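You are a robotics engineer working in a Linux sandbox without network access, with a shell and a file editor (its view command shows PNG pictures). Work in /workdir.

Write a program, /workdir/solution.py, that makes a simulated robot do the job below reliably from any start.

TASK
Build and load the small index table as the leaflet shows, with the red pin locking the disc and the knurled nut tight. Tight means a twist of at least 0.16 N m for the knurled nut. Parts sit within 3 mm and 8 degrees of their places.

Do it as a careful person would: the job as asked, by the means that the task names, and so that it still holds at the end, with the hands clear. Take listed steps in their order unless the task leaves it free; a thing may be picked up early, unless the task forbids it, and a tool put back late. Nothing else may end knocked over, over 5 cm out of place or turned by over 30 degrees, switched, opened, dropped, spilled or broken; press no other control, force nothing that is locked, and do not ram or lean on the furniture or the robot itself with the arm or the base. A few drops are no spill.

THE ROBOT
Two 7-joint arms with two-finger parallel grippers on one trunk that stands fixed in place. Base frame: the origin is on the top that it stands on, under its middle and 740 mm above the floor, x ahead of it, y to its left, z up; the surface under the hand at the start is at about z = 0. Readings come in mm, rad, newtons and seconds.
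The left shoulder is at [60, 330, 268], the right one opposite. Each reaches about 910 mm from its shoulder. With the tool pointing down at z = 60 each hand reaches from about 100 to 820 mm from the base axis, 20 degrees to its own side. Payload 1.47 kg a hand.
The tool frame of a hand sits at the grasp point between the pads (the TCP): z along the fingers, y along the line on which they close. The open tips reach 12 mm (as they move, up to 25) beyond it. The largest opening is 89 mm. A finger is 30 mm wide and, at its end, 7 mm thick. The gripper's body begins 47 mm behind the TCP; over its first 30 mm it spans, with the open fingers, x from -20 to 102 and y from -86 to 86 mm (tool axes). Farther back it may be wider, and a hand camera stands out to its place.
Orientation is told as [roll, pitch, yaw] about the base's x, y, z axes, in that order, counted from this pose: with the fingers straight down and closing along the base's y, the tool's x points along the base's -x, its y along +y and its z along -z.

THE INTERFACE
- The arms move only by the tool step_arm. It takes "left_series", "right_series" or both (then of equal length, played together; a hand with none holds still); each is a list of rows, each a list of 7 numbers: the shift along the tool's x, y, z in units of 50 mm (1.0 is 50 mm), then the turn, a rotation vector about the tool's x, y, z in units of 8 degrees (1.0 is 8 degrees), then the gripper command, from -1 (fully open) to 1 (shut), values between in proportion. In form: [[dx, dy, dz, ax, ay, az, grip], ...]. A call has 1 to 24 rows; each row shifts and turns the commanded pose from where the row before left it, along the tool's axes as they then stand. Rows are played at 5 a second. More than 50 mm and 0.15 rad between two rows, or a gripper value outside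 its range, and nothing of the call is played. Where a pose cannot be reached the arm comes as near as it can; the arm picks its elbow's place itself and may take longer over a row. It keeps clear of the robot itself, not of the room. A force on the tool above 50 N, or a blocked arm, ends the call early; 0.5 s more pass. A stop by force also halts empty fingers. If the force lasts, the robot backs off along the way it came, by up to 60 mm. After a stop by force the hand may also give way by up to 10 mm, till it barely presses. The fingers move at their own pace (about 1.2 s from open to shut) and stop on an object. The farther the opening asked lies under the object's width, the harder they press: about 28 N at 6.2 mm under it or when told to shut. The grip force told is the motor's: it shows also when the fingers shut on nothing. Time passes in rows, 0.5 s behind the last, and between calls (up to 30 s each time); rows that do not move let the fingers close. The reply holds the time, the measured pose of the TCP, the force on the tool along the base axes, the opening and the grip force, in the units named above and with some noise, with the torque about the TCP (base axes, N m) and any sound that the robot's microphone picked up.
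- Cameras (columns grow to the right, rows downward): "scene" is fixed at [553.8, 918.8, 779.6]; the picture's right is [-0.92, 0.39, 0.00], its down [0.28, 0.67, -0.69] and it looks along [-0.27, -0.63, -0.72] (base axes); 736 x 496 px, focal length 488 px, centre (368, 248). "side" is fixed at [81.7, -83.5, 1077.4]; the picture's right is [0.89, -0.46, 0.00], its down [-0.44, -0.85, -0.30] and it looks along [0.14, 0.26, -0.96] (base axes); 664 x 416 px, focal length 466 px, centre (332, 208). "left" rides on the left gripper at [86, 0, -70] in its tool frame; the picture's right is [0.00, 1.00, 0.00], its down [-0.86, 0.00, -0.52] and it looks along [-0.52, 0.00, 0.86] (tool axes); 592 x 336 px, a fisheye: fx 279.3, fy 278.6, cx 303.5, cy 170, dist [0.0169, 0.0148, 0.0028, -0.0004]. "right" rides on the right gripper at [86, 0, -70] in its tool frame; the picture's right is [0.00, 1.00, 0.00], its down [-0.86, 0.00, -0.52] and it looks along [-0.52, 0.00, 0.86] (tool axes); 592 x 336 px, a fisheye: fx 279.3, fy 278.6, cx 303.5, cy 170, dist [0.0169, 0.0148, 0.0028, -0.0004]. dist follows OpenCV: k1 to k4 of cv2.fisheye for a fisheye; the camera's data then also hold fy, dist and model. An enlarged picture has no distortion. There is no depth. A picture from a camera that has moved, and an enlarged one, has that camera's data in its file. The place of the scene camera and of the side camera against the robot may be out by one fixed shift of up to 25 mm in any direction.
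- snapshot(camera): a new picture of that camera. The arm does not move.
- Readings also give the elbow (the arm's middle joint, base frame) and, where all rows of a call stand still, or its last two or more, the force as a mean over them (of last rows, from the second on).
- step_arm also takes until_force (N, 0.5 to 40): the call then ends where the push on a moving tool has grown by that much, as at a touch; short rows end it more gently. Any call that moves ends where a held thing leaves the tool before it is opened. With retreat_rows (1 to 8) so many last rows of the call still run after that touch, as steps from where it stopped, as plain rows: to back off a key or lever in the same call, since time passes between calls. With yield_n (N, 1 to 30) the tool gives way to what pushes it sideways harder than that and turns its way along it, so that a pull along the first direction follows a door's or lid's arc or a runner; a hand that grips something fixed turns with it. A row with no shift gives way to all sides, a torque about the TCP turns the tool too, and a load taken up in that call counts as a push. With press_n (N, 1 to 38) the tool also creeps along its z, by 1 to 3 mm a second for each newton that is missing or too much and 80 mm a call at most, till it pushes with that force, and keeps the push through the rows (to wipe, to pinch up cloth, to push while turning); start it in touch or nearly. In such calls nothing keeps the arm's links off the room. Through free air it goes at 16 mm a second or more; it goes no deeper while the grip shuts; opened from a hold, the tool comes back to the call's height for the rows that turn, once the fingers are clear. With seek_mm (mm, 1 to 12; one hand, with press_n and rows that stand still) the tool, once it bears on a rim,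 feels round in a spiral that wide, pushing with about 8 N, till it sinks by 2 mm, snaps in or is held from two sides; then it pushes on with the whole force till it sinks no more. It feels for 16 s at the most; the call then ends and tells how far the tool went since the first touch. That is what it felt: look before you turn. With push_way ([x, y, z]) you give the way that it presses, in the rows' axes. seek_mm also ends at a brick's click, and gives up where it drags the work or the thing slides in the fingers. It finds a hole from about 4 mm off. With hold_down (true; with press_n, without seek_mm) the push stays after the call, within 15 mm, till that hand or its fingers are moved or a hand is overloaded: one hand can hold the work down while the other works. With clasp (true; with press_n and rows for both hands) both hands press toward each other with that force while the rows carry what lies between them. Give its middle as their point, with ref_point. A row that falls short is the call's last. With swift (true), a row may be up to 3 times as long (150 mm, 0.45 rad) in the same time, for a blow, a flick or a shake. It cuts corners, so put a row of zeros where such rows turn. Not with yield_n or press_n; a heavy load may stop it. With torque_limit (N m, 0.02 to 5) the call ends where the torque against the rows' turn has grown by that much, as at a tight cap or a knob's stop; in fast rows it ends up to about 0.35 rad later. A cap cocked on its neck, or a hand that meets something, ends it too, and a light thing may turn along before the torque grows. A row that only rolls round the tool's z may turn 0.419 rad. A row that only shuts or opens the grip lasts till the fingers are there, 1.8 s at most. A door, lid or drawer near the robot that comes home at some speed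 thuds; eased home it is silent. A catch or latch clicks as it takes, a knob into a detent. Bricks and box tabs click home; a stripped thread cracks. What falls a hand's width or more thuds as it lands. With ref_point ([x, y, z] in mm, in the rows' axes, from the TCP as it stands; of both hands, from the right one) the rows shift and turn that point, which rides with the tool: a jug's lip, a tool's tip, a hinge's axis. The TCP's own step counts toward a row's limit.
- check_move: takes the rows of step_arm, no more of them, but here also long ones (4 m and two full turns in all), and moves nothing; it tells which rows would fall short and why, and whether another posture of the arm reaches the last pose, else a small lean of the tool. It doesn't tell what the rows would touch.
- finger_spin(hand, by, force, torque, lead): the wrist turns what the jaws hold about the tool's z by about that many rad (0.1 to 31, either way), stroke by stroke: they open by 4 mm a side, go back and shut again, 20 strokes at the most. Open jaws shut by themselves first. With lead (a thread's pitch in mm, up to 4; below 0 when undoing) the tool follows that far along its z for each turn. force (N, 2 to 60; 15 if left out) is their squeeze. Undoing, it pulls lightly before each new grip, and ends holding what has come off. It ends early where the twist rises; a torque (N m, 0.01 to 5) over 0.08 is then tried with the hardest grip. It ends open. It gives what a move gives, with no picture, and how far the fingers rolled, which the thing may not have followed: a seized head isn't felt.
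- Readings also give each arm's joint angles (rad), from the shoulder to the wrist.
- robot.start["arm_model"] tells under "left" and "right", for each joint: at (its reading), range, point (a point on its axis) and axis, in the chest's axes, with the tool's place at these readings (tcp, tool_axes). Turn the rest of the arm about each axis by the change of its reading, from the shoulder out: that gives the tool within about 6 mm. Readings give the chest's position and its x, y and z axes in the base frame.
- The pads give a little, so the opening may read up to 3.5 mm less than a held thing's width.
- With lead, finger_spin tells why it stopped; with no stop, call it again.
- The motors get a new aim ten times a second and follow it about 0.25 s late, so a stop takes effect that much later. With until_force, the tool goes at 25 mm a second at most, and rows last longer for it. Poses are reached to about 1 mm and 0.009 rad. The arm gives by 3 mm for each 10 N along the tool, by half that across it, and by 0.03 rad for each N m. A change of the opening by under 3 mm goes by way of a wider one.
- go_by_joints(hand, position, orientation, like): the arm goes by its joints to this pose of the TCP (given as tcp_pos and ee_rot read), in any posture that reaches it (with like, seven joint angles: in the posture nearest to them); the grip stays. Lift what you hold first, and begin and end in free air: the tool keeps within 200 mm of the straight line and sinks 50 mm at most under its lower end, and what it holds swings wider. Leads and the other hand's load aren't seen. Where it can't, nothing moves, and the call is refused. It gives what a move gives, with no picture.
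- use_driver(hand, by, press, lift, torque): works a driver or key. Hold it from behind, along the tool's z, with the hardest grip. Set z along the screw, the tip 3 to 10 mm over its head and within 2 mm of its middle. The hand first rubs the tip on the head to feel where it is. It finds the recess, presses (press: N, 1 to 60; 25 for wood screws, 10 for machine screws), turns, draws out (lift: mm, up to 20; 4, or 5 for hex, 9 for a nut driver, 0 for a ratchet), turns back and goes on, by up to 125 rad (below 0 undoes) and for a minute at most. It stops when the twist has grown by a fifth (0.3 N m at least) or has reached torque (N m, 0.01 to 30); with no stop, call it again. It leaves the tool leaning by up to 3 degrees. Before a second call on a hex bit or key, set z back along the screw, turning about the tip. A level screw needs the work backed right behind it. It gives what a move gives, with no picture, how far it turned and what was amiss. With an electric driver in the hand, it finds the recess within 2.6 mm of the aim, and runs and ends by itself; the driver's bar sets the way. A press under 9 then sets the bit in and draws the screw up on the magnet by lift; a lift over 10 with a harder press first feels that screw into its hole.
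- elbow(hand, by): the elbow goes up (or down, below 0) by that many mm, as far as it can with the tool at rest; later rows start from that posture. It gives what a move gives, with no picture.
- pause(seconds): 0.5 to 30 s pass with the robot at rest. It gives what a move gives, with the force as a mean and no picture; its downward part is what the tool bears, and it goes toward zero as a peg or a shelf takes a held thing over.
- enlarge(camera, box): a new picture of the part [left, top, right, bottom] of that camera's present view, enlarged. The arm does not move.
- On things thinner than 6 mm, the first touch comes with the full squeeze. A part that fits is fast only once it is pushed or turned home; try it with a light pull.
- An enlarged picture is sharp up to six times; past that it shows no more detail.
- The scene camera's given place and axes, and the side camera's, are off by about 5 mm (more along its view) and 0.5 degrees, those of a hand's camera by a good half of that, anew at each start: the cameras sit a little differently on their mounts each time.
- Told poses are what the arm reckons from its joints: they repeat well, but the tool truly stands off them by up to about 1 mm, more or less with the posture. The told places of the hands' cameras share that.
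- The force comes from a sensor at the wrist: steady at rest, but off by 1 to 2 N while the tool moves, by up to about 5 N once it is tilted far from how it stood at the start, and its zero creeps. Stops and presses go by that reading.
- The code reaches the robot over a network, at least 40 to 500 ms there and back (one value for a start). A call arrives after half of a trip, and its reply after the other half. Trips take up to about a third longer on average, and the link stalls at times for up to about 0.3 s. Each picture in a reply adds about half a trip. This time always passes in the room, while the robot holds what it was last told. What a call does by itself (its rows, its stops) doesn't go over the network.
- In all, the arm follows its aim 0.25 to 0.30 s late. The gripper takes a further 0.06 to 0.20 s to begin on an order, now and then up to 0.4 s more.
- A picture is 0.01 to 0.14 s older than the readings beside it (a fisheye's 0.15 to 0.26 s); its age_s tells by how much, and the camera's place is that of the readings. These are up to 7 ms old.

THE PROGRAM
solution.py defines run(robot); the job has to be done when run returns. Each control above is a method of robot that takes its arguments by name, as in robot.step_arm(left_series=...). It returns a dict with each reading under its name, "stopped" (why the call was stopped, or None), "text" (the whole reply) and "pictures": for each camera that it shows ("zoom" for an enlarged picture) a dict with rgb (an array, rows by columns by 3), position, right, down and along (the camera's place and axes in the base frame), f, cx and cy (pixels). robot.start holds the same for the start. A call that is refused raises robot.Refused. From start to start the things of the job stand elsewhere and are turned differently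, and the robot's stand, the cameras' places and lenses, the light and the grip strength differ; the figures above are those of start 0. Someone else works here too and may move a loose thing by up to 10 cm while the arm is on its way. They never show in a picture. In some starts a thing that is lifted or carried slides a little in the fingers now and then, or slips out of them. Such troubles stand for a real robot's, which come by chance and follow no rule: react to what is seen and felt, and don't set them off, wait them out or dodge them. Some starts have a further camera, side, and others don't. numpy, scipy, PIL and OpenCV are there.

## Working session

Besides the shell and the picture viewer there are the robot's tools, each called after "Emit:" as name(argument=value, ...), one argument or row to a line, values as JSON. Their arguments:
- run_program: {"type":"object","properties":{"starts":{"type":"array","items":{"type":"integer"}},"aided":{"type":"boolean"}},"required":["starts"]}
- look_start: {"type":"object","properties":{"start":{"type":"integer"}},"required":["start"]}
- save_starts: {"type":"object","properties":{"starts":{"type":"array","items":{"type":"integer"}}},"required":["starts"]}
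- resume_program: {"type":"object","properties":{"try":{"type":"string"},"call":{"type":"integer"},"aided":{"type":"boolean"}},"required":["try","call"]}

Start 0 reads:
time_s: 0.0
left_tcp_pos: [395.3, 240.3, 389.4]
left_ee_rot: [0.0, -0.004, 0.0]
left_force: [0.0, 0.0, 0.0]
left_wrist_torque: [0.0, 0.0, 0.0]
left_width: 88.8
left_gripper_force: 0.1
left_joint angles: [1.497, -0.728, -0.768, 1.953, -0.489, 1.735, -2.356]
left_elbow: [83.8, 499.0, 512.0]
right_tcp_pos: [377.3, -105.4, 357.3]
right_ee_rot: [0.0, 0.0, 0.0]
right_force: [0.0, 0.0, 0.0]
right_wrist_torque: [0.0, 0.0, 0.0]
right_width: 88.8
right_gripper_force: 0.1
right_joint angles: [0.822, -0.304, -0.171, 1.976, -0.051, 1.466, -2.477]
right_elbow: [41.1, -364.1, 563.1]
chest position: [-0.1, 0.1, 268.0]
chest axes: [[1.0, 0.0004, 0.0], [-0.0004, 1.0, 0.0], [0.0, 0.0, 1.0]]
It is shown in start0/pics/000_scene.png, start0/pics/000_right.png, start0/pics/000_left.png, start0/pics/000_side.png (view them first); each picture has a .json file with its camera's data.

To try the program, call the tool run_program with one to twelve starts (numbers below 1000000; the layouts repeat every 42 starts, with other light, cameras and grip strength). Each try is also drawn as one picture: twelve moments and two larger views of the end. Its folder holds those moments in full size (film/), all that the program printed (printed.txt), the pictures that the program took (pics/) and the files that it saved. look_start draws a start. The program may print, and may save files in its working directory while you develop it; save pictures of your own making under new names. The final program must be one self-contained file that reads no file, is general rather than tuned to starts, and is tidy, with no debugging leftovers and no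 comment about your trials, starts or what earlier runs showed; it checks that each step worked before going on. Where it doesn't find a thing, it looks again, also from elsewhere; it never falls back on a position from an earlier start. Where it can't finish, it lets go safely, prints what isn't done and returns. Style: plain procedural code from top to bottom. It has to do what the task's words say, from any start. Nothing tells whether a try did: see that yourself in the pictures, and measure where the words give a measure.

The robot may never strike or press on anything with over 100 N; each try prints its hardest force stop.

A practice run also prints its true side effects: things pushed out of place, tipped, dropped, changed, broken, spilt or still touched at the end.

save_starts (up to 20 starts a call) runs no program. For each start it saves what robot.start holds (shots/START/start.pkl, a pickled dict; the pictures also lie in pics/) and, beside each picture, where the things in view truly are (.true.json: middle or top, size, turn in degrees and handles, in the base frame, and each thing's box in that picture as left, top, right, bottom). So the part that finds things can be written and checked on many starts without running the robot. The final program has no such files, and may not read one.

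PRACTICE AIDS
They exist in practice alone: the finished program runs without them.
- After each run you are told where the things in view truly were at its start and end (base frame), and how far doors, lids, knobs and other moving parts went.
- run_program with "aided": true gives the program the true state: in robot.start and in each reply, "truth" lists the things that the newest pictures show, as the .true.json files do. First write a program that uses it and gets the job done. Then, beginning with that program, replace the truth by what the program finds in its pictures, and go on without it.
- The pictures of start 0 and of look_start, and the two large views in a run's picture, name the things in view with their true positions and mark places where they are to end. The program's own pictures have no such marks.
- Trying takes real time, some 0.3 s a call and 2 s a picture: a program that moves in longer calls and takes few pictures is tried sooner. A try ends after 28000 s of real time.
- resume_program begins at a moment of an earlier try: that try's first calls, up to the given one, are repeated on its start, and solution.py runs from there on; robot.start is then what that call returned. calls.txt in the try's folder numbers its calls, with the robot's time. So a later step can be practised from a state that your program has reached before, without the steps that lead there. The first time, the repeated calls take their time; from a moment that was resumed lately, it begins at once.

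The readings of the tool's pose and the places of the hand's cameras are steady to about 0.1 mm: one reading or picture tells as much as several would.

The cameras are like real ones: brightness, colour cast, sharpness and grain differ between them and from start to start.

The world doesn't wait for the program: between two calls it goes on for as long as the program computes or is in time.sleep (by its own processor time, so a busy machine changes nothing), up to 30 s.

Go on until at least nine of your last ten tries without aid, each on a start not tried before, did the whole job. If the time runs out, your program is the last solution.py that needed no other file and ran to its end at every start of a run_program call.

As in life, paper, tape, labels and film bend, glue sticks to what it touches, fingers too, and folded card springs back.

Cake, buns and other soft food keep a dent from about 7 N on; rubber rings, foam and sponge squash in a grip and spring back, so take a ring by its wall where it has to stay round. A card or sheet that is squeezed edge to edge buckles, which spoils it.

```bash
cd /workdir; ls -laR . | head -50; for f in start0/pics/*.json; do echo $f; cat $f; echo; done; nproc; free -g; python3 -V
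```

```text
.:
total 16
drwxr-xr-x  4 agent agent 4096 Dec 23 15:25 .
drwxr-xr-x 22 root  root  4096 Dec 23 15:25 ..
drwxr-xr-x  2 agent agent 4096 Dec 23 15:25 pics
drwxr-xr-x  3 agent agent 4096 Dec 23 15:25 start0

./pics:
total 8
drwxr-xr-x 2 agent agent 4096 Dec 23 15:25 .
drwxr-xr-x 4 agent agent 4096 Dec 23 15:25 ..

./start0:
total 12
drwxr-xr-x 3 agent agent 4096 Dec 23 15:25 .
drwxr-xr-x 4 agent agent 4096 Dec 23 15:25 ..
drwxr-xr-x 2 agent agent 4096 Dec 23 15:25 pics

./start0/pics:
total 1528
drwxr-xr-x 2 agent agent   4096 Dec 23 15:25 .
drwxr-xr-x 3 agent agent   4096 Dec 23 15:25 ..
-rw-r--r-- 1 agent agent    267 Jan  1  1970 000_left.json
-rw-r--r-- 1 agent agent 293516 Jan  1  1970 000_left.png
-rw-r--r-- 1 agent agent    269 Jan  1  1970 000_right.json
-rw-r--r-- 1 agent agent 307795 Jan  1  1970 000_right.png
-rw-r--r-- 1 agent agent    194 Jan  1  1970 000_scene.json
-rw-r--r-- 1 agent agent 497351 Jan  1  1970 000_scene.png
-rw-r--r-- 1 agent agent    194 Jan  1  1970 000_side.json
-rw-r--r-- 1 agent agent 431005 Jan  1  1970 000_side.png
start0/pics/000_left.json
{"position": [308.0, 240.6, 458.3], "right": [-0.0014, 1.0, 0.0002], "down": [0.8537, 0.0011, 0.5208], "along": [0.5208, 0.0009, -0.8537], "f": 279.3, "cx": 303.5, "cy": 170.0, "fy": 278.6, "dist": [0.0169, 0.0148, 0.0028, -0.0004], "model": "fisheye", "age_s": 0.18}
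start0/pics/000_right.json
{"position": [291.0, -105.8, 426.8], "right": [-0.0011, 1.0, 0.0007], "down": [0.8553, 0.0006, 0.5181], "along": [0.5181, 0.0012, -0.8553], "f": 279.3, "cx": 303.5, "cy": 170.0, "fy": 278.6, "dist": [0.0169, 0.0148, 0.0028, -0.0004], "model": "fisheye", "age_s": 0.193}
start0/pics/000_scene.json
{"position": [553.8, 918.8, 779.6], "right": [-0.9206, 0.3905, 0.0], "down": [0.283, 0.6672, -0.6891], "along": [-0.2691, -0.6344, -0.7247], "f": 488.5, "cx": 368.0, "cy": 248.0, "age_s": 0.021}
start0/pics/000_side.json
{"position": [81.7, -83.5, 1077.4], "right": [0.8857, -0.4642, 0.0], "down": [-0.4434, -0.846, -0.2959], "along": [0.1374, 0.2621, -0.9552], "f": 466.4, "cx": 332.0, "cy": 208.0, "age_s": 0.039}
2
               total        used        free      shared  buff/cache   available
Mem:               3           0           3           0           0           3
Swap:              0           0           0
Python 3.13.15
```

View /workdir/start0/pics/000_scene.png

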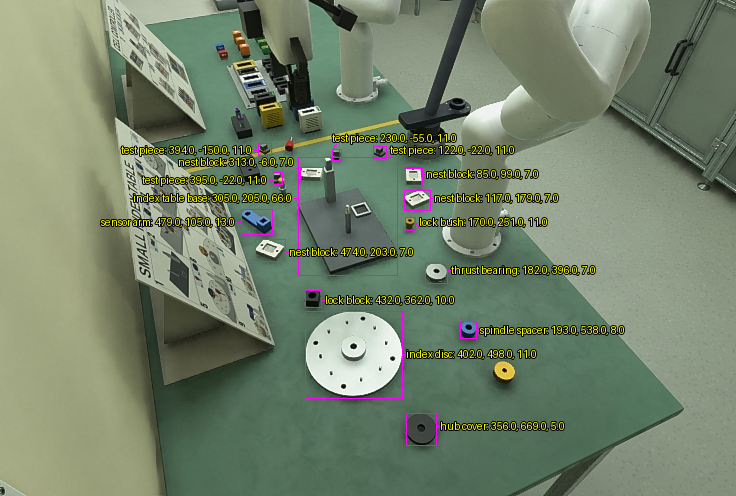

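View /workdir/start0/pics/000_right.png

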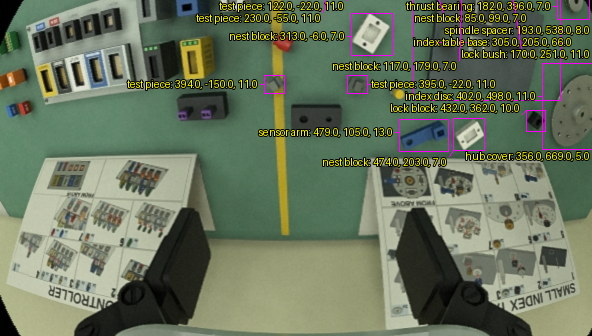

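View /workdir/start0/pics/000_left.png

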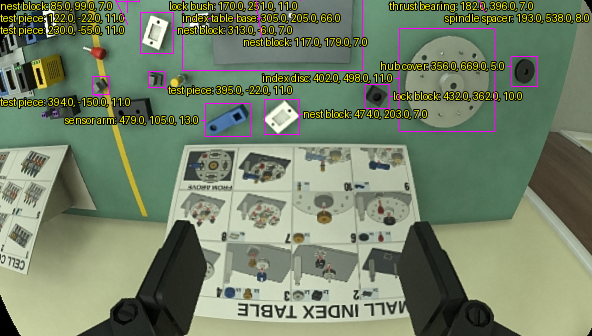

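View /workdir/start0/pics/000_side.png

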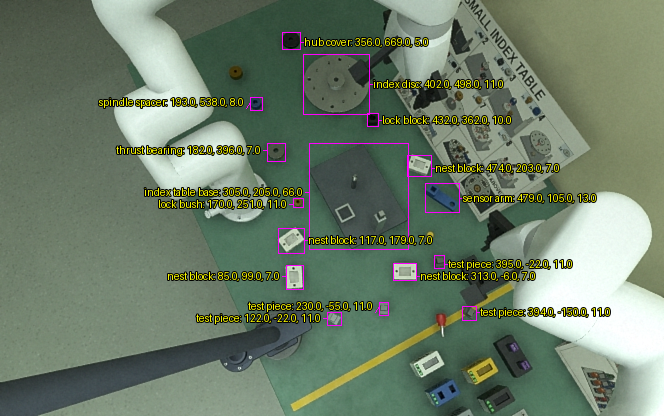

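Emit:
save_starts(
  starts=[0,1,2,3,4,5,6,7,8,9,10,11,12,13,14,15,16,17,18,19],
)

```text
shots/0: start.pkl, pics/000_scene.true.json, pics/000_right.true.json, pics/000_left.true.json, pics/000_side.true.json
shots/1: start.pkl, pics/000_scene.true.json, pics/000_right.true.json, pics/000_left.true.json, pics/000_side.true.json
shots/2: start.pkl, pics/000_scene.true.json, pics/000_right.true.json, pics/000_left.true.json, pics/000_side.true.json
shots/3: start.pkl, pics/000_scene.true.json, pics/000_right.true.json, pics/000_left.true.json, pics/000_side.true.json
shots/4: start.pkl, pics/000_scene.true.json, pics/000_right.true.json, pics/000_left.true.json, pics/000_side.true.json
shots/5: start.pkl, pics/000_scene.true.json, pics/000_right.true.json, pics/000_left.true.json, pics/000_side.true.json
shots/6: start.pkl, pics/000_scene.true.json, pics/000_right.true.json, pics/000_left.true.json, pics/000_side.true.json
shots/7: start.pkl, pics/000_scene.true.json, pics/000_right.true.json, pics/000_left.true.json, pics/000_side.true.json
shots/8: start.pkl, pics/000_scene.true.json, pics/000_right.true.json, pics/000_left.true.json, pics/000_side.true.json
shots/9: start.pkl, pics/000_scene.true.json, pics/000_right.true.json, pics/000_left.true.json, pics/000_side.true.json
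shots/10: start.pkl, pics/000_scene.true.json, pics/000_right.true.json, pics/000_left.true.json, pics/000_side.true.json
shots/11: start.pkl, pics/000_scene.true.json, pics/000_right.true.json, pics/000_left.true.json, pics/000_side.true.json
shots/12: start.pkl, pics/000_scene.true.json, pics/000_right.true.json, pics/000_left.true.json, pics/000_side.true.json
shots/13: start.pkl, pics/000_scene.true.json, pics/000_right.true.json, pics/000_left.true.json, pics/000_side.true.json
shots/14: start.pkl, pics/000_scene.true.json, pics/000_right.true.json, pics/000_left.true.json, pics/000_side.true.json
shots/15: start.pkl, pics/000_scene.true.json, pics/000_right.true.json, pics/000_left.true.json, pics/000_side.true.json
shots/16: start.pkl, pics/000_scene.true.json, pics/000_right.true.json, pics/000_left.true.json, pics/000_side.true.json
shots/17: start.pkl, pics/000_scene.true.json, pics/000_right.true.json, pics/000_left.true.json, pics/000_side.true.json
shots/18: start.pkl, pics/000_scene.true.json, pics/000_right.true.json, pics/000_left.true.json, pics/000_side.true.json
shots/19: start.pkl, pics/000_scene.true.json, pics/000_right.true.json, pics/000_left.true.json, pics/000_side.true.json
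```

```bash
cd /workdir; ls -R . | head -60; cat shots/0/pics/*scene*.true.json 2>/dev/null || find shots/0
```

```text
.:
pics
shots
start0

./pics:

./shots:
0
1
10
11
12
13
14
15
16
17
18
19
2
3
4
5
6
7
8
9

./shots/0:
pics
start.pkl

./shots/0/pics:
000_left.json
000_left.png
000_left.true.json
000_right.json
000_right.png
000_right.true.json
000_scene.json
000_scene.png
000_scene.true.json
000_side.json
000_side.png
000_side.true.json

./shots/1:
pics
start.pkl

./shots/1/pics:
000_left.json
000_left.png
000_left.true.json
000_right.json
000_right.png
000_right.true.json
000_scene.json
000_scene.png
{"time_s": 0.0, "things": [{"name": "index table base", "centre": [305.0, 205.0, 66.0], "size": [220.0, 150.0, 131.0], "yaw": -90.0, "tilt": 0, "foot_top_z": [0.0, 131.0], "box": [298, 157, 397, 275]}, {"name": "thrust bearing", "centre": [182.0, 396.0, 7.0], "size": [42.0, 42.0, 14.0], "yaw": -13.0, "tilt": 0, "foot_top_z": [0.0, 14.0], "box": [425, 263, 447, 283]}, {"name": "spindle spacer", "centre": [193.0, 538.0, 8.0], "size": [28.0, 28.0, 16.0], "yaw": 15.0, "tilt": 0, "foot_top_z": [0.0, 16.0], "box": [460, 321, 476, 338]}, {"name": "lock block", "centre": [432.0, 362.0, 10.0], "size": [26.0, 26.0, 20.0], "yaw": 153.0, "tilt": 0, "foot_top_z": [0.0, 20.0], "box": [305, 290, 321, 307]}, {"name": "lock bush", "centre": [170.0, 251.0, 11.0], "size": [21.0, 21.0, 22.0], "yaw": -140.0, "tilt": 0, "foot_top_z": [0.0, 22.0], "box": [405, 217, 415, 230]}, {"name": "index disc", "centre": [402.0, 498.0, 11.0], "size": [170.0, 170.0, 22.0], "yaw": 99.0, "tilt": 0, "foot_top_z": [0.0, 22.0], "box": [305, 311, 402, 398]}, {"name": "hub cover", "centre": [356.0, 669.0, 5.0], "size": [48.0, 48.0, 9.0], "yaw": -11.0, "tilt": 0, "foot_top_z": [0.0, 9.0], "box": [406, 413, 436,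 445]}, {"name": "nest block", "centre": [85.0, 99.0, 7.0], "size": [50.0, 36.0, 13.0], "yaw": 67.0, "tilt": 0, "foot_top_z": [0.0, 13.0], "box": [405, 168, 422, 185]}, {"name": "test piece", "centre": [122.0, -22.0, 11.0], "size": [25.0, 19.0, 22.0], "yaw": 121.0, "tilt": 0, "foot_top_z": [0.0, 22.0], "box": [373, 146, 386, 158]}, {"name": "nest block", "centre": [313.0, -6.0, 7.0], "size": [50.0, 36.0, 13.0], "yaw": 152.0, "tilt": 0, "foot_top_z": [0.0, 13.0], "box": [300, 167, 323, 181]}, {"name": "test piece", "centre": [395.0, -22.0, 11.0], "size": [25.0, 19.0, 22.0], "yaw": 70.0, "tilt": 0, "foot_top_z": [0.0, 22.0], "box": [273, 172, 282, 184]}, {"name": "nest block", "centre": [474.0, 203.0, 7.0], "size": [50.0, 36.0, 13.0], "yaw": 131.0, "tilt": 0, "foot_top_z": [0.0, 13.0], "box": [255, 239, 285, 261]}, {"name": "test piece", "centre": [394.0, -150.0, 11.0], "size": [25.0, 19.0, 22.0], "yaw": -62.0, "tilt": 0, "foot_top_z": [0.0, 22.0], "box": [258, 143, 271, 155]}, {"name": "nest block", "centre": [117.0, 179.0, 7.0], "size": [50.0, 36.0, 13.0], "yaw": 9.0, "tilt": 0, "foot_top_z": [0.0, 13.0], "box": [404, 190, 430, 210]}, {"name": "test piece", "centre": [230.0, -55.0, 11.0], "size": [25.0, 19.0, 22.0], "yaw": 59.0, "tilt": 0, "foot_top_z": [0.0, 22.0], "box": [332, 149, 341, 160]}, {"name": "sensor arm", "centre": [479.0, 105.0, 13.0], "size": [80.0, 24.0, 25.0], "yaw": 116.0, "tilt": 0, "foot_top_z": [0.0, 25.0], "box": [241, 209, 272, 234]}]}
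```

```bash
cd /workdir; cat > show.py <<'E'
import json,glob,pickle,sys
for s in range(20):
    d={}
    for f in glob.glob(f'shots/{s}/pics/*.true.json'):
        j=json.load(open(f))
        for t in j['things']:
            d[(t['name'],tuple(t['centre']))]=t
    st=pickle.load(open(f'shots/{s}/start.pkl','rb'))
    print(s,list(st['pictures']),st['left_tcp_pos'],st['right_tcp_pos'],st['pictures']['scene']['position'])
    if s<6:
      for k,t in sorted(d.items()): print('   ',t['name'],t['centre'],t['size'],t['yaw'], {a:b for a,b in t.items() if a not in('name','centre','size','yaw','tilt','foot_top_z','box')})
print(st.keys()); print(st['text']); print(st['arm_model'])
E
python3 show.py
```

```text
0 ['scene', 'right', 'left', 'side'] [395.3, 240.3, 389.4] [377.3, -105.4, 357.3] [553.8 918.8 779.6]
    hub cover [356.0, 669.0, 5.0] [48.0, 48.0, 9.0] -11.0 {}
    index disc [402.0, 498.0, 11.0] [170.0, 170.0, 22.0] 99.0 {}
    index table base [305.0, 205.0, 66.0] [220.0, 150.0, 131.0] -90.0 {}
    lock block [432.0, 362.0, 10.0] [26.0, 26.0, 20.0] 153.0 {}
    lock bush [170.0, 251.0, 11.0] [21.0, 21.0, 22.0] -140.0 {}
    nest block [85.0, 99.0, 7.0] [50.0, 36.0, 13.0] 67.0 {}
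    nest block [117.0, 179.0, 7.0] [50.0, 36.0, 13.0] 9.0 {}
    nest block [313.0, -6.0, 7.0] [50.0, 36.0, 13.0] 152.0 {}
    nest block [474.0, 203.0, 7.0] [50.0, 36.0, 13.0] 131.0 {}
    sensor arm [479.0, 105.0, 13.0] [80.0, 24.0, 25.0] 116.0 {}
    spindle spacer [193.0, 538.0, 8.0] [28.0, 28.0, 16.0] 15.0 {}
    test piece [122.0, -22.0, 11.0] [25.0, 19.0, 22.0] 121.0 {}
    test piece [230.0, -55.0, 11.0] [25.0, 19.0, 22.0] 59.0 {}
    test piece [394.0, -150.0, 11.0] [25.0, 19.0, 22.0] -62.0 {}
    test piece [395.0, -22.0, 11.0] [25.0, 19.0, 22.0] 70.0 {}
    thrust bearing [182.0, 396.0, 7.0] [42.0, 42.0, 14.0] -13.0 {}
1 ['scene', 'right', 'left', 'side'] [226.6, 694.2, 366.6] [391.3, 18.4, 392.7] [ 543.9 1044.7  706.9]
    hub cover [427.0, 526.0, 5.0] [48.0, 48.0, 9.0] 152.0 {}
    index disc [385.0, 366.0, 11.0] [170.0, 170.0, 22.0] -86.0 {}
    index table base [219.0, 79.0, 66.0] [220.0, 150.0, 131.0] -92.0 {}
    lock block [320.0, 582.0, 10.0] [26.0, 26.0, 20.0] -141.0 {}
    lock bush [247.0, 613.0, 11.0] [21.0, 21.0, 22.0] 129.0 {}
    nest block [281.0, -103.0, 7.0] [50.0, 36.0, 13.0] 149.0 {}
    nest block [379.0, 109.0, 7.0] [50.0, 36.0, 13.0] -32.0 {}
    nest block [447.0, 33.0, 7.0] [50.0, 36.0, 13.0] 88.0 {}
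    nest block [467.0, -101.0, 7.0] [50.0, 36.0, 13.0] -169.0 {}
    sensor arm [549.0, -124.0, 13.0] [80.0, 24.0, 25.0] -42.0 {}
    spindle spacer [66.0, 475.0, 8.0] [28.0, 28.0, 16.0] 103.0 {}
    test piece [352.0, 19.0, 11.0] [25.0, 19.0, 22.0] 149.0 {}
    test piece [355.0, 245.0, 11.0] [25.0, 19.0, 22.0] 89.0 {}
    test piece [375.0, -75.0, 11.0] [25.0, 19.0, 22.0] -31.0 {}
    test piece [394.0, -177.0, 11.0] [25.0, 19.0, 22.0] 101.0 {}
    thrust bearing [174.0, 395.0, 7.0] [42.0, 42.0, 14.0] -28.0 {}
2 ['scene', 'right', 'left', 'side'] [370.2, 127.9, 385.4] [414.5, -207.3, 317.3] [619.6 557.7 952.2]
    hub cover [145.0, 418.0, 5.0] [48.0, 48.0, 9.0] 135.0 {}
    index disc [368.0, 238.0, 11.0] [170.0, 170.0, 22.0] -2.0 {}
    index table base [305.0, -45.0, 66.0] [220.0, 150.0, 131.0] -90.0 {}
    lock block [199.0, 306.0, 10.0] [26.0, 26.0, 20.0] -175.0 {}
    lock bush [364.0, 398.0, 11.0] [21.0, 21.0, 22.0] -39.0 {}
    nest block [159.0, 14.0, 7.0] [50.0, 36.0, 13.0] -102.0 {}
    nest block [219.0, -312.0, 7.0] [50.0, 36.0, 13.0] 100.0 {}
    nest block [460.0, -239.0, 7.0] [50.0, 36.0, 13.0] 2.0 {}
    nest block [554.0, -399.0, 7.0] [50.0, 36.0, 13.0] -85.0 {}
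    sensor arm [369.0, -289.0, 13.0] [80.0, 24.0, 25.0] 91.0 {}
    spindle spacer [43.0, 120.0, 8.0] [28.0, 28.0, 16.0] -128.0 {}
    test piece [148.0, -75.0, 11.0] [25.0, 19.0, 22.0] 170.0 {}
    test piece [299.0, -341.0, 11.0] [25.0, 19.0, 22.0] -15.0 {}
    test piece [338.0, -419.0, 11.0] [25.0, 19.0, 22.0] -149.0 {}
    test piece [477.0, -439.0, 11.0] [25.0, 19.0, 22.0] -144.0 {}
    thrust bearing [469.0, -4.0, 7.0] [42.0, 42.0, 14.0] -85.0 {}
3 ['scene', 'right', 'left', 'side'] [374.1, 117.9, 345.8] [384.5, -257.7, 336.3] [-100.8 -429.3  999.3]
    hub cover [214.0, 393.0, 5.0] [48.0, 48.0, 9.0] -20.0 {}
    index disc [386.0, 226.0, 11.0] [170.0, 170.0, 22.0] -92.0 {}
    index table base [209.0, -34.0, 66.0] [220.0, 150.0, 131.0] 72.0 {}
    lock block [396.0, 361.0, 10.0] [26.0, 26.0, 20.0] -165.0 {}
    lock bush [347.0, 104.0, 11.0] [21.0, 21.0, 22.0] -73.0 {}
    nest block [172.0, -298.0, 7.0] [50.0, 36.0, 13.0] 63.0 {}
    nest block [314.0, -299.0, 7.0] [50.0, 36.0, 13.0] -131.0 {}
    nest block [314.0, -207.0, 7.0] [50.0, 36.0, 13.0] -156.0 {}
    nest block [539.0, -310.0, 7.0] [50.0, 36.0, 13.0] -25.0 {}
    sensor arm [396.0, -246.0, 13.0] [80.0, 24.0, 25.0] -89.0 {}
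    spindle spacer [430.0, -119.0, 8.0] [28.0, 28.0, 16.0] -5.0 {}
    test piece [243.0, -243.0, 11.0] [25.0, 19.0, 22.0] 0.0 {}
    test piece [376.0, -128.0, 11.0] [25.0, 19.0, 22.0] -52.0 {}
    test piece [422.0, 51.0, 11.0] [25.0, 19.0, 22.0] -108.0 {}
    test piece [521.0, -418.0, 11.0] [25.0, 19.0, 22.0] 152.0 {}
    thrust bearing [356.0, -55.0, 7.0] [42.0, 42.0, 14.0] 169.0 {}
4 ['scene', 'right', 'left', 'side'] [402.7, 498.5, 327.5] [490.2, -19.9, 353.6] [ 304.3 -643.9  658. ]
    hub cover [253.0, 291.0, 5.0] [48.0, 48.0, 9.0] -120.0 {}
    index disc [390.0, 351.0, 11.0] [170.0, 170.0, 22.0] 179.0 {}
    index table base [234.0, 103.0, 66.0] [220.0, 150.0, 131.0] 23.0 {}
    lock block [154.0, 395.0, 10.0] [26.0, 26.0, 20.0] 3.0 {}
    lock bush [276.0, 405.0, 11.0] [21.0, 21.0, 22.0] -104.0 {}
    nest block [60.0, -120.0, 7.0] [50.0, 36.0, 13.0] 107.0 {}
    nest block [286.0, -83.0, 7.0] [50.0, 36.0, 13.0] -8.0 {}
    nest block [358.0, -128.0, 7.0] [50.0, 36.0, 13.0] -17.0 {}
    nest block [436.0, -15.0, 7.0] [50.0, 36.0, 13.0] -2.0 {}
    sensor arm [428.0, 55.0, 13.0] [80.0, 24.0, 25.0] -26.0 {}
    spindle spacer [488.0, 499.0, 8.0] [28.0, 28.0, 16.0] 11.0 {}
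    test piece [381.0, -56.0, 11.0] [25.0, 19.0, 22.0] -112.0 {}
    test piece [428.0, 227.0, 11.0] [25.0, 19.0, 22.0] -15.0 {}
    test piece [451.0, -105.0, 11.0] [25.0, 19.0, 22.0] -136.0 {}
    test piece [554.0, -129.0, 11.0] [25.0, 19.0, 22.0] 125.0 {}
    thrust bearing [65.0, 449.0, 7.0] [42.0, 42.0, 14.0] -36.0 {}
5 ['scene', 'right', 'left', 'side'] [67.7, 730.4, 416.2] [317.9, 40.0, 416.1] [ 343.8 1162.5  871.5]
    hub cover [178.0, 826.0, 5.0] [48.0, 48.0, 9.0] 163.0 {}
    index disc [342.0, 700.0, 11.0] [170.0, 170.0, 22.0] -80.0 {}
    index table base [263.0, 457.0, 66.0] [220.0, 150.0, 131.0] -95.0 {}
    lock block [385.0, 853.0, 10.0] [26.0, 26.0, 20.0] -133.0 {}
    lock bush [126.0, 891.0, 11.0] [21.0, 21.0, 22.0] 163.0 {}
    nest block [29.0, 437.0, 7.0] [50.0, 36.0, 13.0] -179.0 {}
    nest block [84.0, 130.0, 7.0] [50.0, 36.0, 13.0] 101.0 {}
    nest block [194.0, 242.0, 7.0] [50.0, 36.0, 13.0] 20.0 {}
    nest block [346.0, 299.0, 7.0] [50.0, 36.0, 13.0] 179.0 {}
    sensor arm [423.0, 415.0, 13.0] [80.0, 24.0, 25.0] -85.0 {}
    spindle spacer [494.0, 870.0, 8.0] [28.0, 28.0, 16.0] -36.0 {}
    test piece [115.0, 205.0, 11.0] [25.0, 19.0, 22.0] -44.0 {}
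    test piece [115.0, 527.0, 11.0] [25.0, 19.0, 22.0] 162.0 {}
    test piece [202.0, 106.0, 11.0] [25.0, 19.0, 22.0] -32.0 {}
    test piece [328.0, 120.0, 11.0] [25.0, 19.0, 22.0] 179.0 {}
    thrust bearing [393.0, 559.0, 7.0] [42.0, 42.0, 14.0] 65.0 {}
6 ['scene', 'right', 'left', 'side'] [394.6, 241.5, 410.3] [371.0, -123.9, 349.9] [ -77.2 -259.8  970.6]
7 ['scene', 'right', 'left', 'side'] [388.0, 55.2, 319.6] [350.0, -302.6, 326.3] [515.2 807.4 698.4]
8 ['scene', 'right', 'left', 'side'] [372.7, 120.3, 355.2] [363.4, -146.7, 334.6] [245.1 879.6 682.5]
9 ['scene', 'right', 'left', 'side'] [391.3, -18.3, 410.4] [373.7, -436.6, 311.4] [ 590.4 1048.1  888.2]
10 ['scene', 'right', 'left', 'side'] [432.9, 506.7, 328.6] [319.7, -23.0, 407.2] [ 183.9 1076.5  794.1]
11 ['scene', 'right', 'left', 'side'] [462.7, 18.6, 315.0] [385.6, -455.7, 349.0] [ 373.7 1010.   905.9]
12 ['scene', 'right', 'left', 'side'] [403.9, 381.4, 306.7] [390.8, -25.5, 403.6] [ 473.1 1359.7  824.3]
13 ['scene', 'right', 'left', 'side'] [377.9, 99.9, 416.1] [338.8, -197.4, 355.6] [221.8 878.9 730.1]
14 ['scene', 'right', 'left', 'side'] [384.5, 73.6, 379.7] [360.1, -291.0, 339.3] [ 393.1 -876.8  647.8]
15 ['scene', 'right', 'left', 'side'] [462.7, 4.6, 309.3] [298.7, -252.9, 412.9] [-223.8 -170.4 1435.6]
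16 ['scene', 'right', 'left', 'side'] [373.9, 116.2, 370.0] [342.0, -190.9, 411.1] [ 520.3 -632.7  868.6]
17 ['scene', 'right', 'left', 'side'] [461.8, -27.6, 317.5] [361.0, -529.4, 338.4] [ 518.6 -970.5 1186.3]
18 ['scene', 'right', 'left', 'side'] [68.7, 730.3, 395.5] [462.5, 12.9, 363.0] [-131.9 -227.   946.7]
19 ['scene', 'right', 'left', 'side'] [311.7, 237.5, 404.2] [317.8, -38.9, 390.1] [ 298.8 1336.5  908.8]
dict_keys(['stopped', 'text', 'time_s', 'left_tcp_pos', 'left_ee_rot', 'left_force', 'left_wrist_torque', 'left_width', 'left_gripper_force', 'left_joint angles', 'left_elbow', 'right_tcp_pos', 'right_ee_rot', 'right_force', 'right_wrist_torque', 'right_width', 'right_gripper_force', 'right_joint angles', 'right_elbow', 'chest position', 'chest axes', 'pictures', 'arm_model'])
time_s: 0.0
left_tcp_pos: [311.7, 237.5, 404.2]
left_ee_rot: [0.0, 0.002, 0.001]
left_force: [0.0, 0.0, 0.0]
left_wrist_torque: [0.0, 0.0, 0.0]
left_width: 88.8
left_gripper_force: 0.1
left_joint angles: [1.147, -0.777, -0.433, 2.089, -0.304, 1.773, -2.375]
left_elbow: [9.1, 495.1, 509.9]
right_tcp_pos: [317.8, -38.9, 390.1]
right_ee_rot: [0.002, 0.0, 0.002]
right_force: [0.0, 0.0, 0.0]
right_wrist_torque: [0.0, 0.0, 0.0]
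right_width: 88.8
right_gripper_force: 0.0
right_joint angles: [0.742, -0.283, 0.084, 1.866, 0.024, 1.557, -2.32]
right_elbow: [34.0, -348.0, 564.0]
chest position: [0.0, -0.2, 268.0]
chest axes: [[1.0, 0.0004, 0.0], [-0.0004, 1.0, 0.0], [0.0, 0.0, 1.0]]
{'left': {'at': [1.14581, -0.77667, -0.43337, 2.08881, -0.30421, 1.77273, -2.37557], 'range': [[-3.05433, 3.05433], [-2.02458, 2.05949], [-3.05433, 3.05433], [-0.05236, 3.15905], [-3.05433, 3.05433], [-1.65806, 3.10669], [-3.05433, 3.05433]], 'point': [[60.0, 330.0, 0.0], [60.0, 330.0, 0.0], [-24.7, 517.1, 209.0], [9.4, 495.2, 242.4], [257.2, 290.0, 383.2], [257.2, 290.0, 383.2], [311.9, 237.4, 286.1]], 'axis': [[0.0, 0.0, -1.0], [0.9111, 0.4123, 0.0], [0.2889, -0.6385, -0.7133], [0.7033, 0.6471, -0.2943], [-0.7074, 0.6781, -0.1995], [0.6922, 0.7218, -0.0008], [0.0014, -0.0002, 1.0]], 'slides': [False, False, False, False, False, False, False], 'tcp': [311.7, 237.4, 136.3], 'tool_axes': [[-1.0, -0.0015, 0.0014], [-0.0015, 1.0, 0.0002], [-0.0014, 0.0002, -1.0]]}, 'right': {'at': [0.74194, -0.28292, 0.08447, 1.86646, 0.02391, 1.55596, -2.31954], 'range': [[-3.05433, 3.05433], [-2.02458, 2.05949], [-3.05433, 3.05433], [-0.05236, 3.15905], [-3.05433, 3.05433], [-1.65806, 3.10669], [-3.05433, 3.05433]], 'point': [[60.0, -330.0, 0.0], [60.0, -330.0, 0.0], [-0.3, -385.3, 281.4], [33.8, -348.0, 296.0], [266.1, -95.0, 368.8], [266.1, -95.0, 368.8], [317.8, -39.2, 271.8]], 'axis': [[0.0, 0.0, 1.0], [-0.6757, 0.7372, 0.0], [-0.2057, -0.1886, 0.9603], [-0.7331, 0.6798, -0.0236], [0.6801, 0.733, -0.0137], [-0.733, 0.6802, 0.0003], [0.0005, 0.001, -1.0]], 'slides': [False, False, False, False, False, False, False], 'tcp': [317.9, -39.0, 122.0], 'tool_axes': [[-1.0, -0.0006, -0.0005], [-0.0006, 1.0, 0.001], [0.0005, 0.001, -1.0]]}}
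```

```bash
cd /workdir; cat > solution.py <<'E'
import numpy as np
from PIL import Image
def run(robot):
    def z(cam,box,name):
        r=robot.enlarge(camera=cam,box=box)
        p=r['pictures']['zoom']
        print(name,p['rgb'].shape,{k:v for k,v in p.items() if k!='rgb'})
        Image.fromarray(p['rgb']).save(name+'.png')
    z('left',[160,135,440,330],'leaf_all')
    z('side',[430,0,600,210],'leaf_side')
    z('scene',[100,110,290,390],'leaf_scene')
    z('scene',[280,140,420,290],'base_scene')
    z('side',[290,130,430,260],'base_side')
    r=robot.snapshot(camera='left')
    print(r['text'])
    print(dir(robot))
E
```

```text
(no output)
```

Emit:
run_program(
  starts=[0],
)

```text
start 0: the program ran to its end; ended at 2 s after 6 calls; force stops 0; side effects: none; picture: runs/002_start0/film.png
truly, at the start (base frame, mm): index table base middle [305.0, 205.0, 66.0], turned -90.0 degrees; thrust bearing middle [182.0, 396.0, 7.0], turned -13.0 degrees; spindle spacer middle [193.0, 538.0, 8.0], turned 15.0 degrees; lock block middle [432.0, 362.0, 10.0], turned 153.0 degrees; lock bush middle [170.0, 251.0, 11.0], turned -140.0 degrees; index disc middle [402.0, 498.0, 11.0], turned 99.0 degrees; hub cover middle [356.0, 669.0, 5.0], turned -11.0 degrees; nest block middle [85.0, 99.0, 7.0], turned 67.0 degrees; test piece middle [122.0, -22.0, 11.0], turned 121.0 degrees; nest block middle [313.0, -6.0, 7.0], turned 152.0 degrees; test piece middle [395.0, -22.0, 11.0], turned 70.0 degrees; nest block middle [474.0, 203.0, 7.0], turned 131.0 degrees; test piece middle [394.0, -150.0, 11.0], turned -62.0 degrees; nest block middle [117.0, 179.0, 7.0], turned 9.0 degrees; test piece middle [230.0, -55.0, 11.0], turned 59.0 degrees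; sensor arm middle [479.0, 105.0, 13.0], turned 116.0 degrees
truly, at the end (base frame, mm): index table base middle [305.0, 205.0, 66.0], turned -90.0 degrees; thrust bearing middle [182.0, 396.0, 7.0], turned -13.0 degrees; spindle spacer middle [193.0, 538.0, 8.0], turned 15.0 degrees; lock block middle [432.0, 362.0, 10.0], turned 153.0 degrees; lock bush middle [170.0, 251.0, 11.0], turned -140.0 degrees; index disc middle [402.0, 498.0, 11.0], turned 99.0 degrees; hub cover middle [356.0, 669.0, 5.0], turned -11.0 degrees; nest block middle [85.0, 99.0, 7.0], turned 67.0 degrees; test piece middle [122.0, -22.0, 11.0], turned 121.0 degrees; nest block middle [313.0, -6.0, 7.0], turned 152.0 degrees; test piece middle [395.0, -22.0, 11.0], turned 70.0 degrees; nest block middle [474.0, 203.0, 7.0], turned 131.0 degrees; test piece middle [394.0, -150.0, 11.0], turned -62.0 degrees; nest block middle [117.0, 179.0, 7.0], turned 9.0 degrees; test piece middle [230.0, -55.0, 11.0], turned 59.0 degrees; sensor arm middle [479.0, 105.0, 13.0], turned 116.0 degrees
leaf_all (592, 592, 3) {'position': array([308.1, 240.6, 458.3]), 'right': array([-1.1e-03,  1.0e+00,  1.0e-04]), 'down': array([0.8539, 0.0009, 0.5206]), 'along': array([ 5.206e-01,  7.000e-04, -8.539e-01]), 'f': 481.9, 'cx': 304.6, 'cy': 158.6, 'age_s': 0.19}
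leaf_side (416, 664, 3) {'position': array([  81.7,  -83.5, 1077.4]), 'right': array([ 0.8857, -0.4642,  0.    ]), 'down': array([-0.4434, -0.846 , -0.2959]), 'along': array([ 0.1374,  0.2621, -0.9552]), 'f': 923.9, 'cx': 6.3, 'cy': 412.0, 'age_s': 0.023}
leaf_scene (496, 736, 3) {'position': array([553.8, 918.8, 779.6]), 'right': array([-0.9206,  0.3905,  0.    ]), 'down': array([ 0.283 ,  0.6672, -0.6891]), 'along': array([-0.2691, -0.6344, -0.7247]), 'f': 865.3, 'cx': 651.9, 'cy': 244.5, 'age_s': 0.016}
base_scene (496, 736, 3) {'position': array([553.8, 918.8, 779.6]), 'right': array([-0.9206,  0.3905,  0.    ]), 'down': array([ 0.283 ,  0.6672, -0.6891]), 'along': array([-0.2691, -0.6344, -0.7247]), 'f': 1615.1, 'cx': 427.5, 'cy': 357.1, 'age_s': 0.024}
base_side (416, 664, 3) {'position': array([  81.7,  -83.5, 1077.4]), 'right': array([ 0.8857, -0.4642,  0.    ]), 'down': array([-0.4434, -0.846 , -0.2959]), 'along': array([ 0.1374,  0.2621, -0.9552]), 'f': 1492.4, 'cx': 242.4, 'cy': 249.6, 'age_s': 0.019}
taken
['Refused', '__class__', '__delattr__', '__dict__', '__dir__', '__doc__', '__eq__', '__firstlineno__', '__format__', '__ge__', '__getattr__', '__getattribute__', '__getstate__', '__gt__', '__hash__', '__init__', '__init_subclass__', '__le__', '__lt__', '__module__', '__ne__', '__new__', '__reduce__', '__reduce_ex__', '__repr__', '__setattr__', '__sizeof__', '__static_attributes__', '__str__', '__subclasshook__', '__weakref__', '_answer', '_n', 'start']
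```

```bash
cd /workdir; ls -R runs | head -50; cat runs/002_start0/calls.txt; python3 -c "
from PIL import Image
im=Image.open('runs/002_start0/leaf_all.png').rotate(180); im.resize((1184,1184),Image.LANCZOS).save('pics/l.png')"
```

```text
runs:
002_start0

runs/002_start0:
base_scene.png
base_side.png
calls.txt
film
film.png
leaf_all.png
leaf_scene.png
leaf_side.png
pics
printed.txt
solution.py

runs/002_start0/film:
00_0s.png
01_0s.png
02_0s.png
03_0s.png
04_0s.png
05_0s.png
06_2s.png
07_2s.png
08_2s.png
09_2s.png
10_2s.png
11_2s.png

runs/002_start0/pics:
000_left.json
000_left.png
000_right.json
000_right.png
000_scene.json
000_scene.png
000_side.json
000_side.png
001_zoom.json
001_zoom.png
002_zoom.json
002_zoom.png
003_zoom.json
003_zoom.png
004_zoom.json
004_zoom.png
005_zoom.json
005_zoom.png
006_left.json
1 0.1 s enlarge
2 0.6 s enlarge
3 1.0 s enlarge
4 1.4 s enlarge
5 1.9 s enlarge
6 2.4 s snapshot
```

View /workdir/pics/l.png

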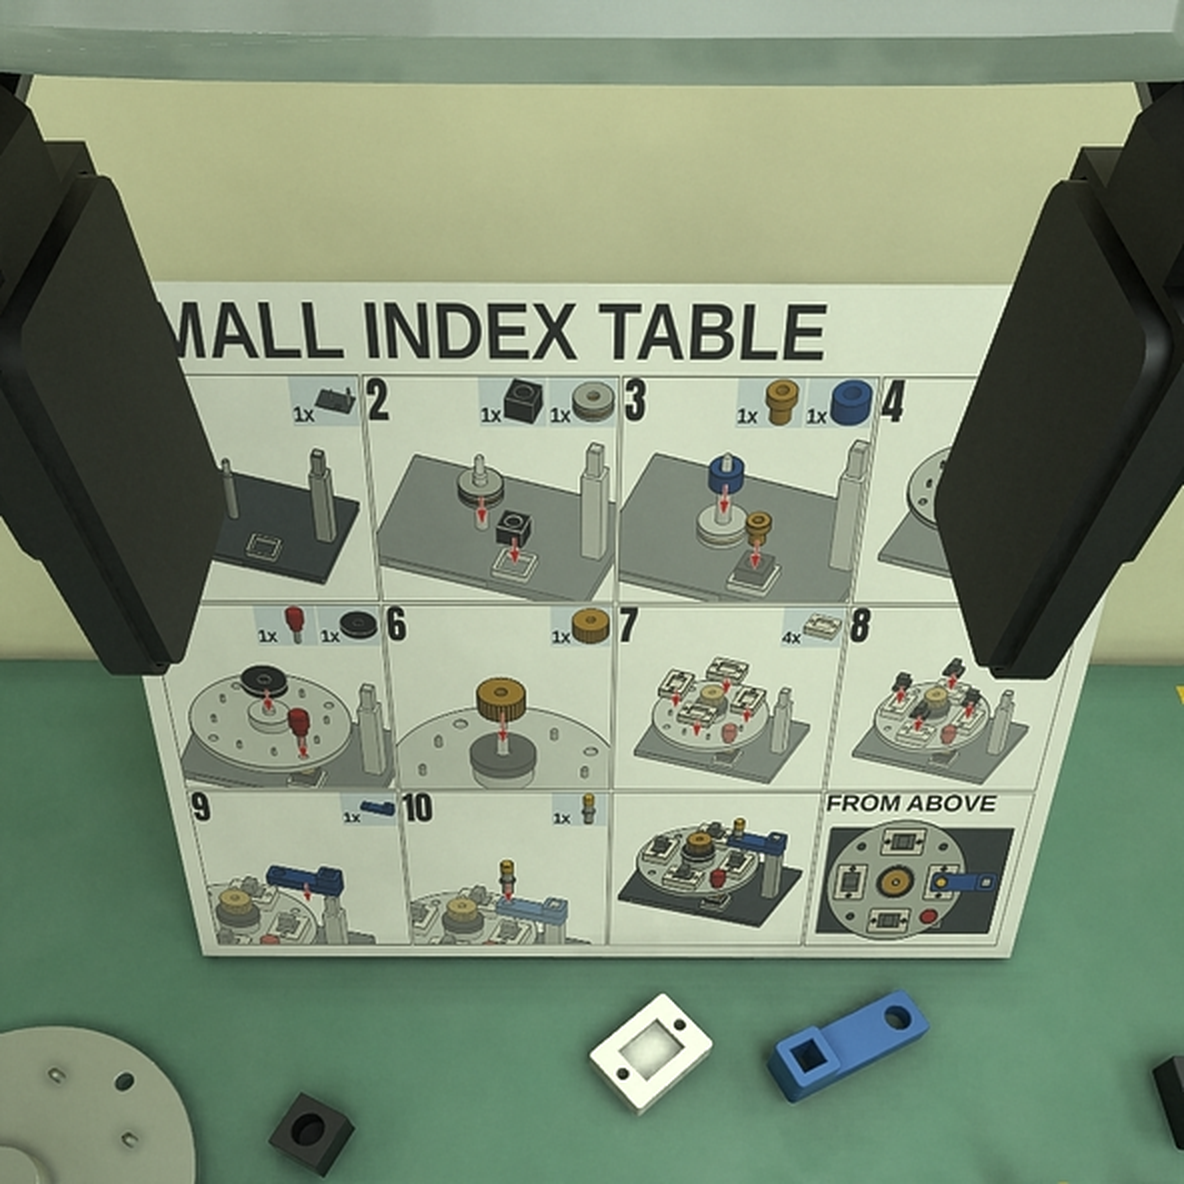

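View /workdir/runs/002_start0/film.png

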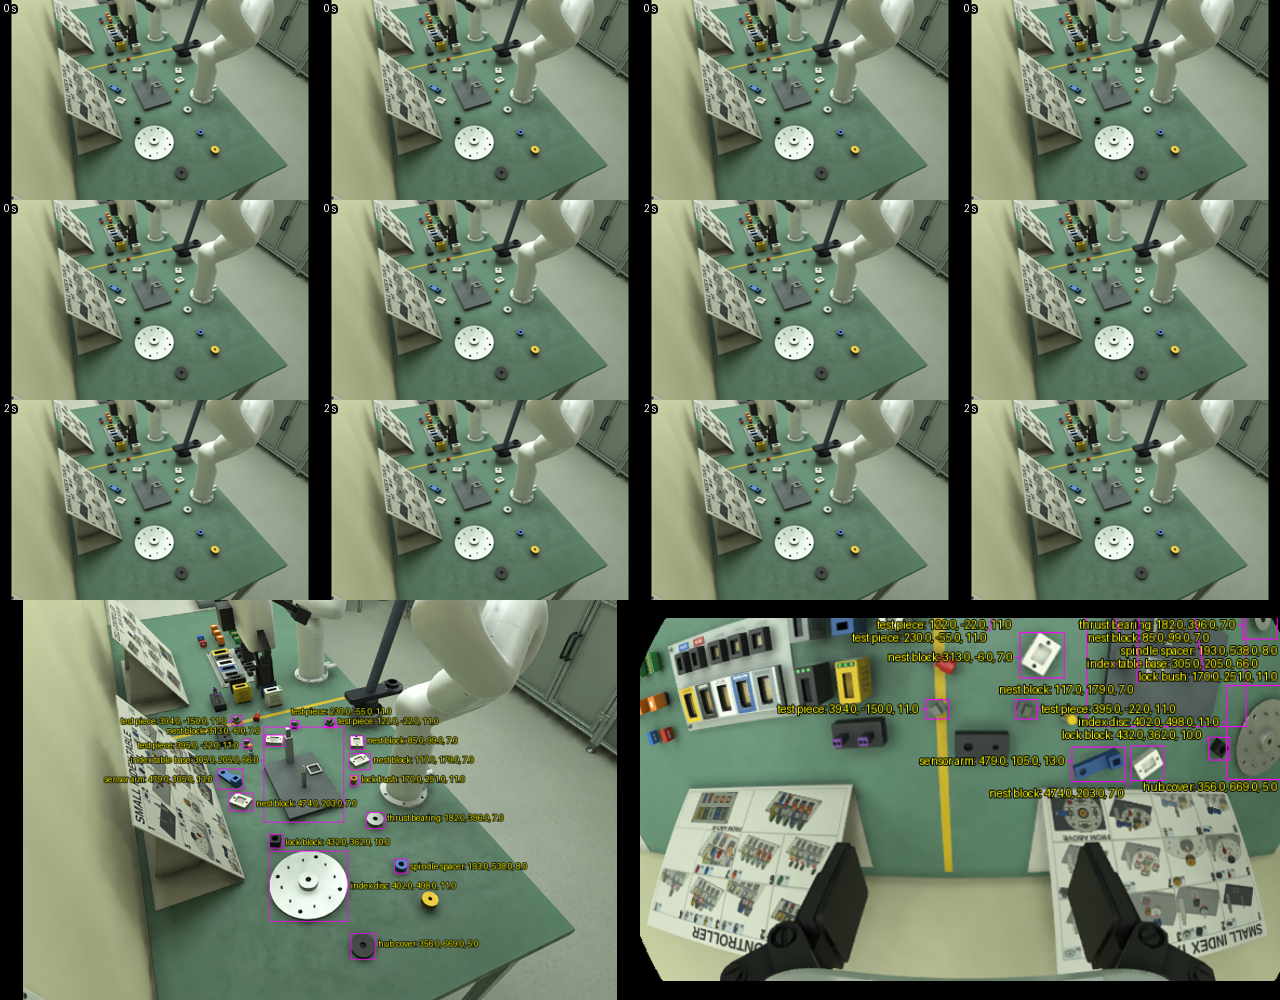

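```bash
cd /workdir; cat > solution.py <<'E'
import numpy as np
from PIL import Image
def run(robot):
    def z(cam,box,name):
        r=robot.enlarge(camera=cam,box=box)
        p=r['pictures']['zoom']
        print(name,p['rgb'].shape,{k:v for k,v in p.items() if k!='rgb'})
        Image.fromarray(p['rgb']).save(name+'.png')
    z('left',[290,190,420,300],'leaf_a')
    z('left',[170,190,300,300],'leaf_b')
    z('left',[290,140,420,245],'leaf_c')
    z('left',[170,140,300,245],'leaf_d')
    z('right',[240,20,420,160],'parts_r')
    z('scene',[230,130,330,210],'parts_scene')
    z('side',[380,210,500,350],'parts_side')
    r=robot.step_arm(left_series=[[0,-0.5,0,0,0,0,-1]]*2)
    print(r['text'], r.keys(), r['pictures'].keys())
    z('left',[290,190,440,300],'leaf_e')
    z('left',[200,190,330,300],'leaf_f')
E
```

```text
(no output)
```

Emit:
run_program(
  starts=[0],
)

```text
start 0: the program ran to its end; ended at 5 s after 10 calls; force stops 0; side effects: none; picture: runs/003_start0/film.png
truly, at the start (base frame, mm): index table base middle [305.0, 205.0, 66.0], turned -90.0 degrees; thrust bearing middle [182.0, 396.0, 7.0], turned -13.0 degrees; spindle spacer middle [193.0, 538.0, 8.0], turned 15.0 degrees; lock block middle [432.0, 362.0, 10.0], turned 153.0 degrees; lock bush middle [170.0, 251.0, 11.0], turned -140.0 degrees; index disc middle [402.0, 498.0, 11.0], turned 99.0 degrees; hub cover middle [356.0, 669.0, 5.0], turned -11.0 degrees; nest block middle [85.0, 99.0, 7.0], turned 67.0 degrees; test piece middle [122.0, -22.0, 11.0], turned 121.0 degrees; nest block middle [313.0, -6.0, 7.0], turned 152.0 degrees; test piece middle [395.0, -22.0, 11.0], turned 70.0 degrees; nest block middle [474.0, 203.0, 7.0], turned 131.0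 degrees; test piece middle [394.0, -150.0, 11.0], turned -62.0 degrees; nest block middle [117.0, 179.0, 7.0], turned 9.0 degrees; test piece middle [230.0, -55.0, 11.0], turned 59.0 degrees; sensor arm middle [479.0, 105.0, 13.0], turned 116.0 degrees
truly, at the end (base frame, mm): index table base middle [305.0, 205.0, 66.0], turned -90.0 degrees; thrust bearing middle [182.0, 396.0, 7.0], turned -13.0 degrees; spindle spacer middle [193.0, 538.0, 8.0], turned 15.0 degrees; lock block middle [432.0, 362.0, 10.0], turned 153.0 degrees; lock bush middle [170.0, 251.0, 11.0], turned -140.0 degrees; index disc middle [402.0, 498.0, 11.0], turned 99.0 degrees; hub cover middle [356.0, 669.0, 5.0], turned -11.0 degrees; nest block middle [85.0, 99.0, 7.0], turned 67.0 degrees; test piece middle [122.0, -22.0, 11.0], turned 121.0 degrees; nest block middle [313.0, -6.0, 7.0], turned 152.0 degrees; test piece middle [395.0, -22.0, 11.0], turned 70.0 degrees; nest block middle [474.0, 203.0, 7.0], turned 131.0 degrees; test piece middle [394.0, -150.0, 11.0], turned -62.0 degrees; nest block middle [117.0, 179.0, 7.0], turned 9.0 degrees; test piece middle [230.0, -55.0, 11.0], turned 59.0 degrees; sensor arm middle [479.0, 105.0, 13.0], turned 116.0 degrees
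 'cx': 606.3, 'cy': 191.9, 'age_s': 0.172}
parts_r (592, 592, 3) {'position': array([ 290.9, -105.9,  426.8]), 'right': array([-7.e-04,  1.e+00,  8.e-04]), 'down': array([8.553e-01, 2.000e-04, 5.181e-01]), 'along': array([ 0.5181,  0.001 , -0.8553]), 'f': 795.9, 'cx': 202.8, 'cy': 561.3, 'age_s': 0.193}
parts_scene (496, 736, 3) {'position': array([553.8, 918.8, 779.6]), 'right': array([-0.9206,  0.3905,  0.    ]), 'down': array([ 0.283 ,  0.6672, -0.6891]), 'along': array([-0.2691, -0.6344, -0.7247]), 'f': 3028.4, 'cx': 913.6, 'cy': 731.6, 'age_s': 0.045}
parts_side (416, 664, 3) {'position': array([  81.7,  -83.5, 1077.4]), 'right': array([ 0.8857, -0.4642,  0.    ]), 'down': array([-0.4434, -0.846 , -0.2959]), 'along': array([ 0.1374,  0.2621, -0.9552]), 'f': 1385.8, 'cx': 11.1, 'cy': -5.9, 'age_s': 0.037}
time_s: 4.1
left_tcp_pos: [395.2, 190.3, 389.7]
left_ee_rot: [0.002, -0.002, 0.002]
left_force: [-0.2, 0.0, 0.3]
left_wrist_torque: [-0.01, -0.03, 0.0]
left_width: 88.8
left_gripper_force: 0.0
left_joint angles: [1.559, -0.62, -0.78, 1.918, -0.426, 1.681, -2.311]
left_elbow: [94.9, 469.9, 527.8]
right_tcp_pos: [377.4, -105.4, 357.3]
right_ee_rot: [0.0, 0.0, 0.0]
right_force: [0.1, 0.1, 0.0]
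right_wrist_torque: [-0.01, 0.01, 0.0]
right_width: 88.8
right_gripper_force: 0.1
right_joint angles: [0.822, -0.304, -0.171, 1.976, -0.051, 1.466, -2.477]
right_elbow: [41.1, -364.1, 563.1]
left joints allow a turn about the tool's z of: [1.571, -5.76]
chest position: [-0.1, 0.1, 268.0]
chest axes: [[1.0, 0.0, 0.0], [0.0, 1.0, 0.0], [0.0, 0.0, 1.0]] dict_keys(['stopped', 'text', 'time_s', 'left_tcp_pos', 'left_ee_rot', 'left_force', 'left_wrist_torque', 'left_width', 'left_gripper_force', 'left_joint angles', 'left_elbow', 'right_tcp_pos', 'right_ee_rot', 'right_force', 'right_wrist_torque', 'right_width', 'right_gripper_force', 'right_joint angles', 'right_elbow', "left joints allow a turn about the tool's z of", 'chest position', 'chest axes', 'pictures']) dict_keys([])
leaf_e (592, 592, 3) {'position': array([307.7, 190. , 458.7]), 'right': array([-1.6e-03,  1.0e+00,  9.0e-04]), 'down': array([0.8539, 0.0009, 0.5203]), 'along': array([ 0.5203,  0.0017, -0.8539]), 'f': 950.1, 'cx': 49.1, 'cy': 2.4, 'age_s': 0.19}
leaf_f (592, 592, 3) {'position': array([307.7, 190.3, 458.6]), 'right': array([-1.3e-03,  1.0e+00,  2.0e-04]), 'down': array([0.8538, 0.001 , 0.5206]), 'along': array([ 0.5206,  0.0009, -0.8538]), 'f': 1138.7, 'cx': 475.3, 'cy': -44.6, 'age_s': 0.188}
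```

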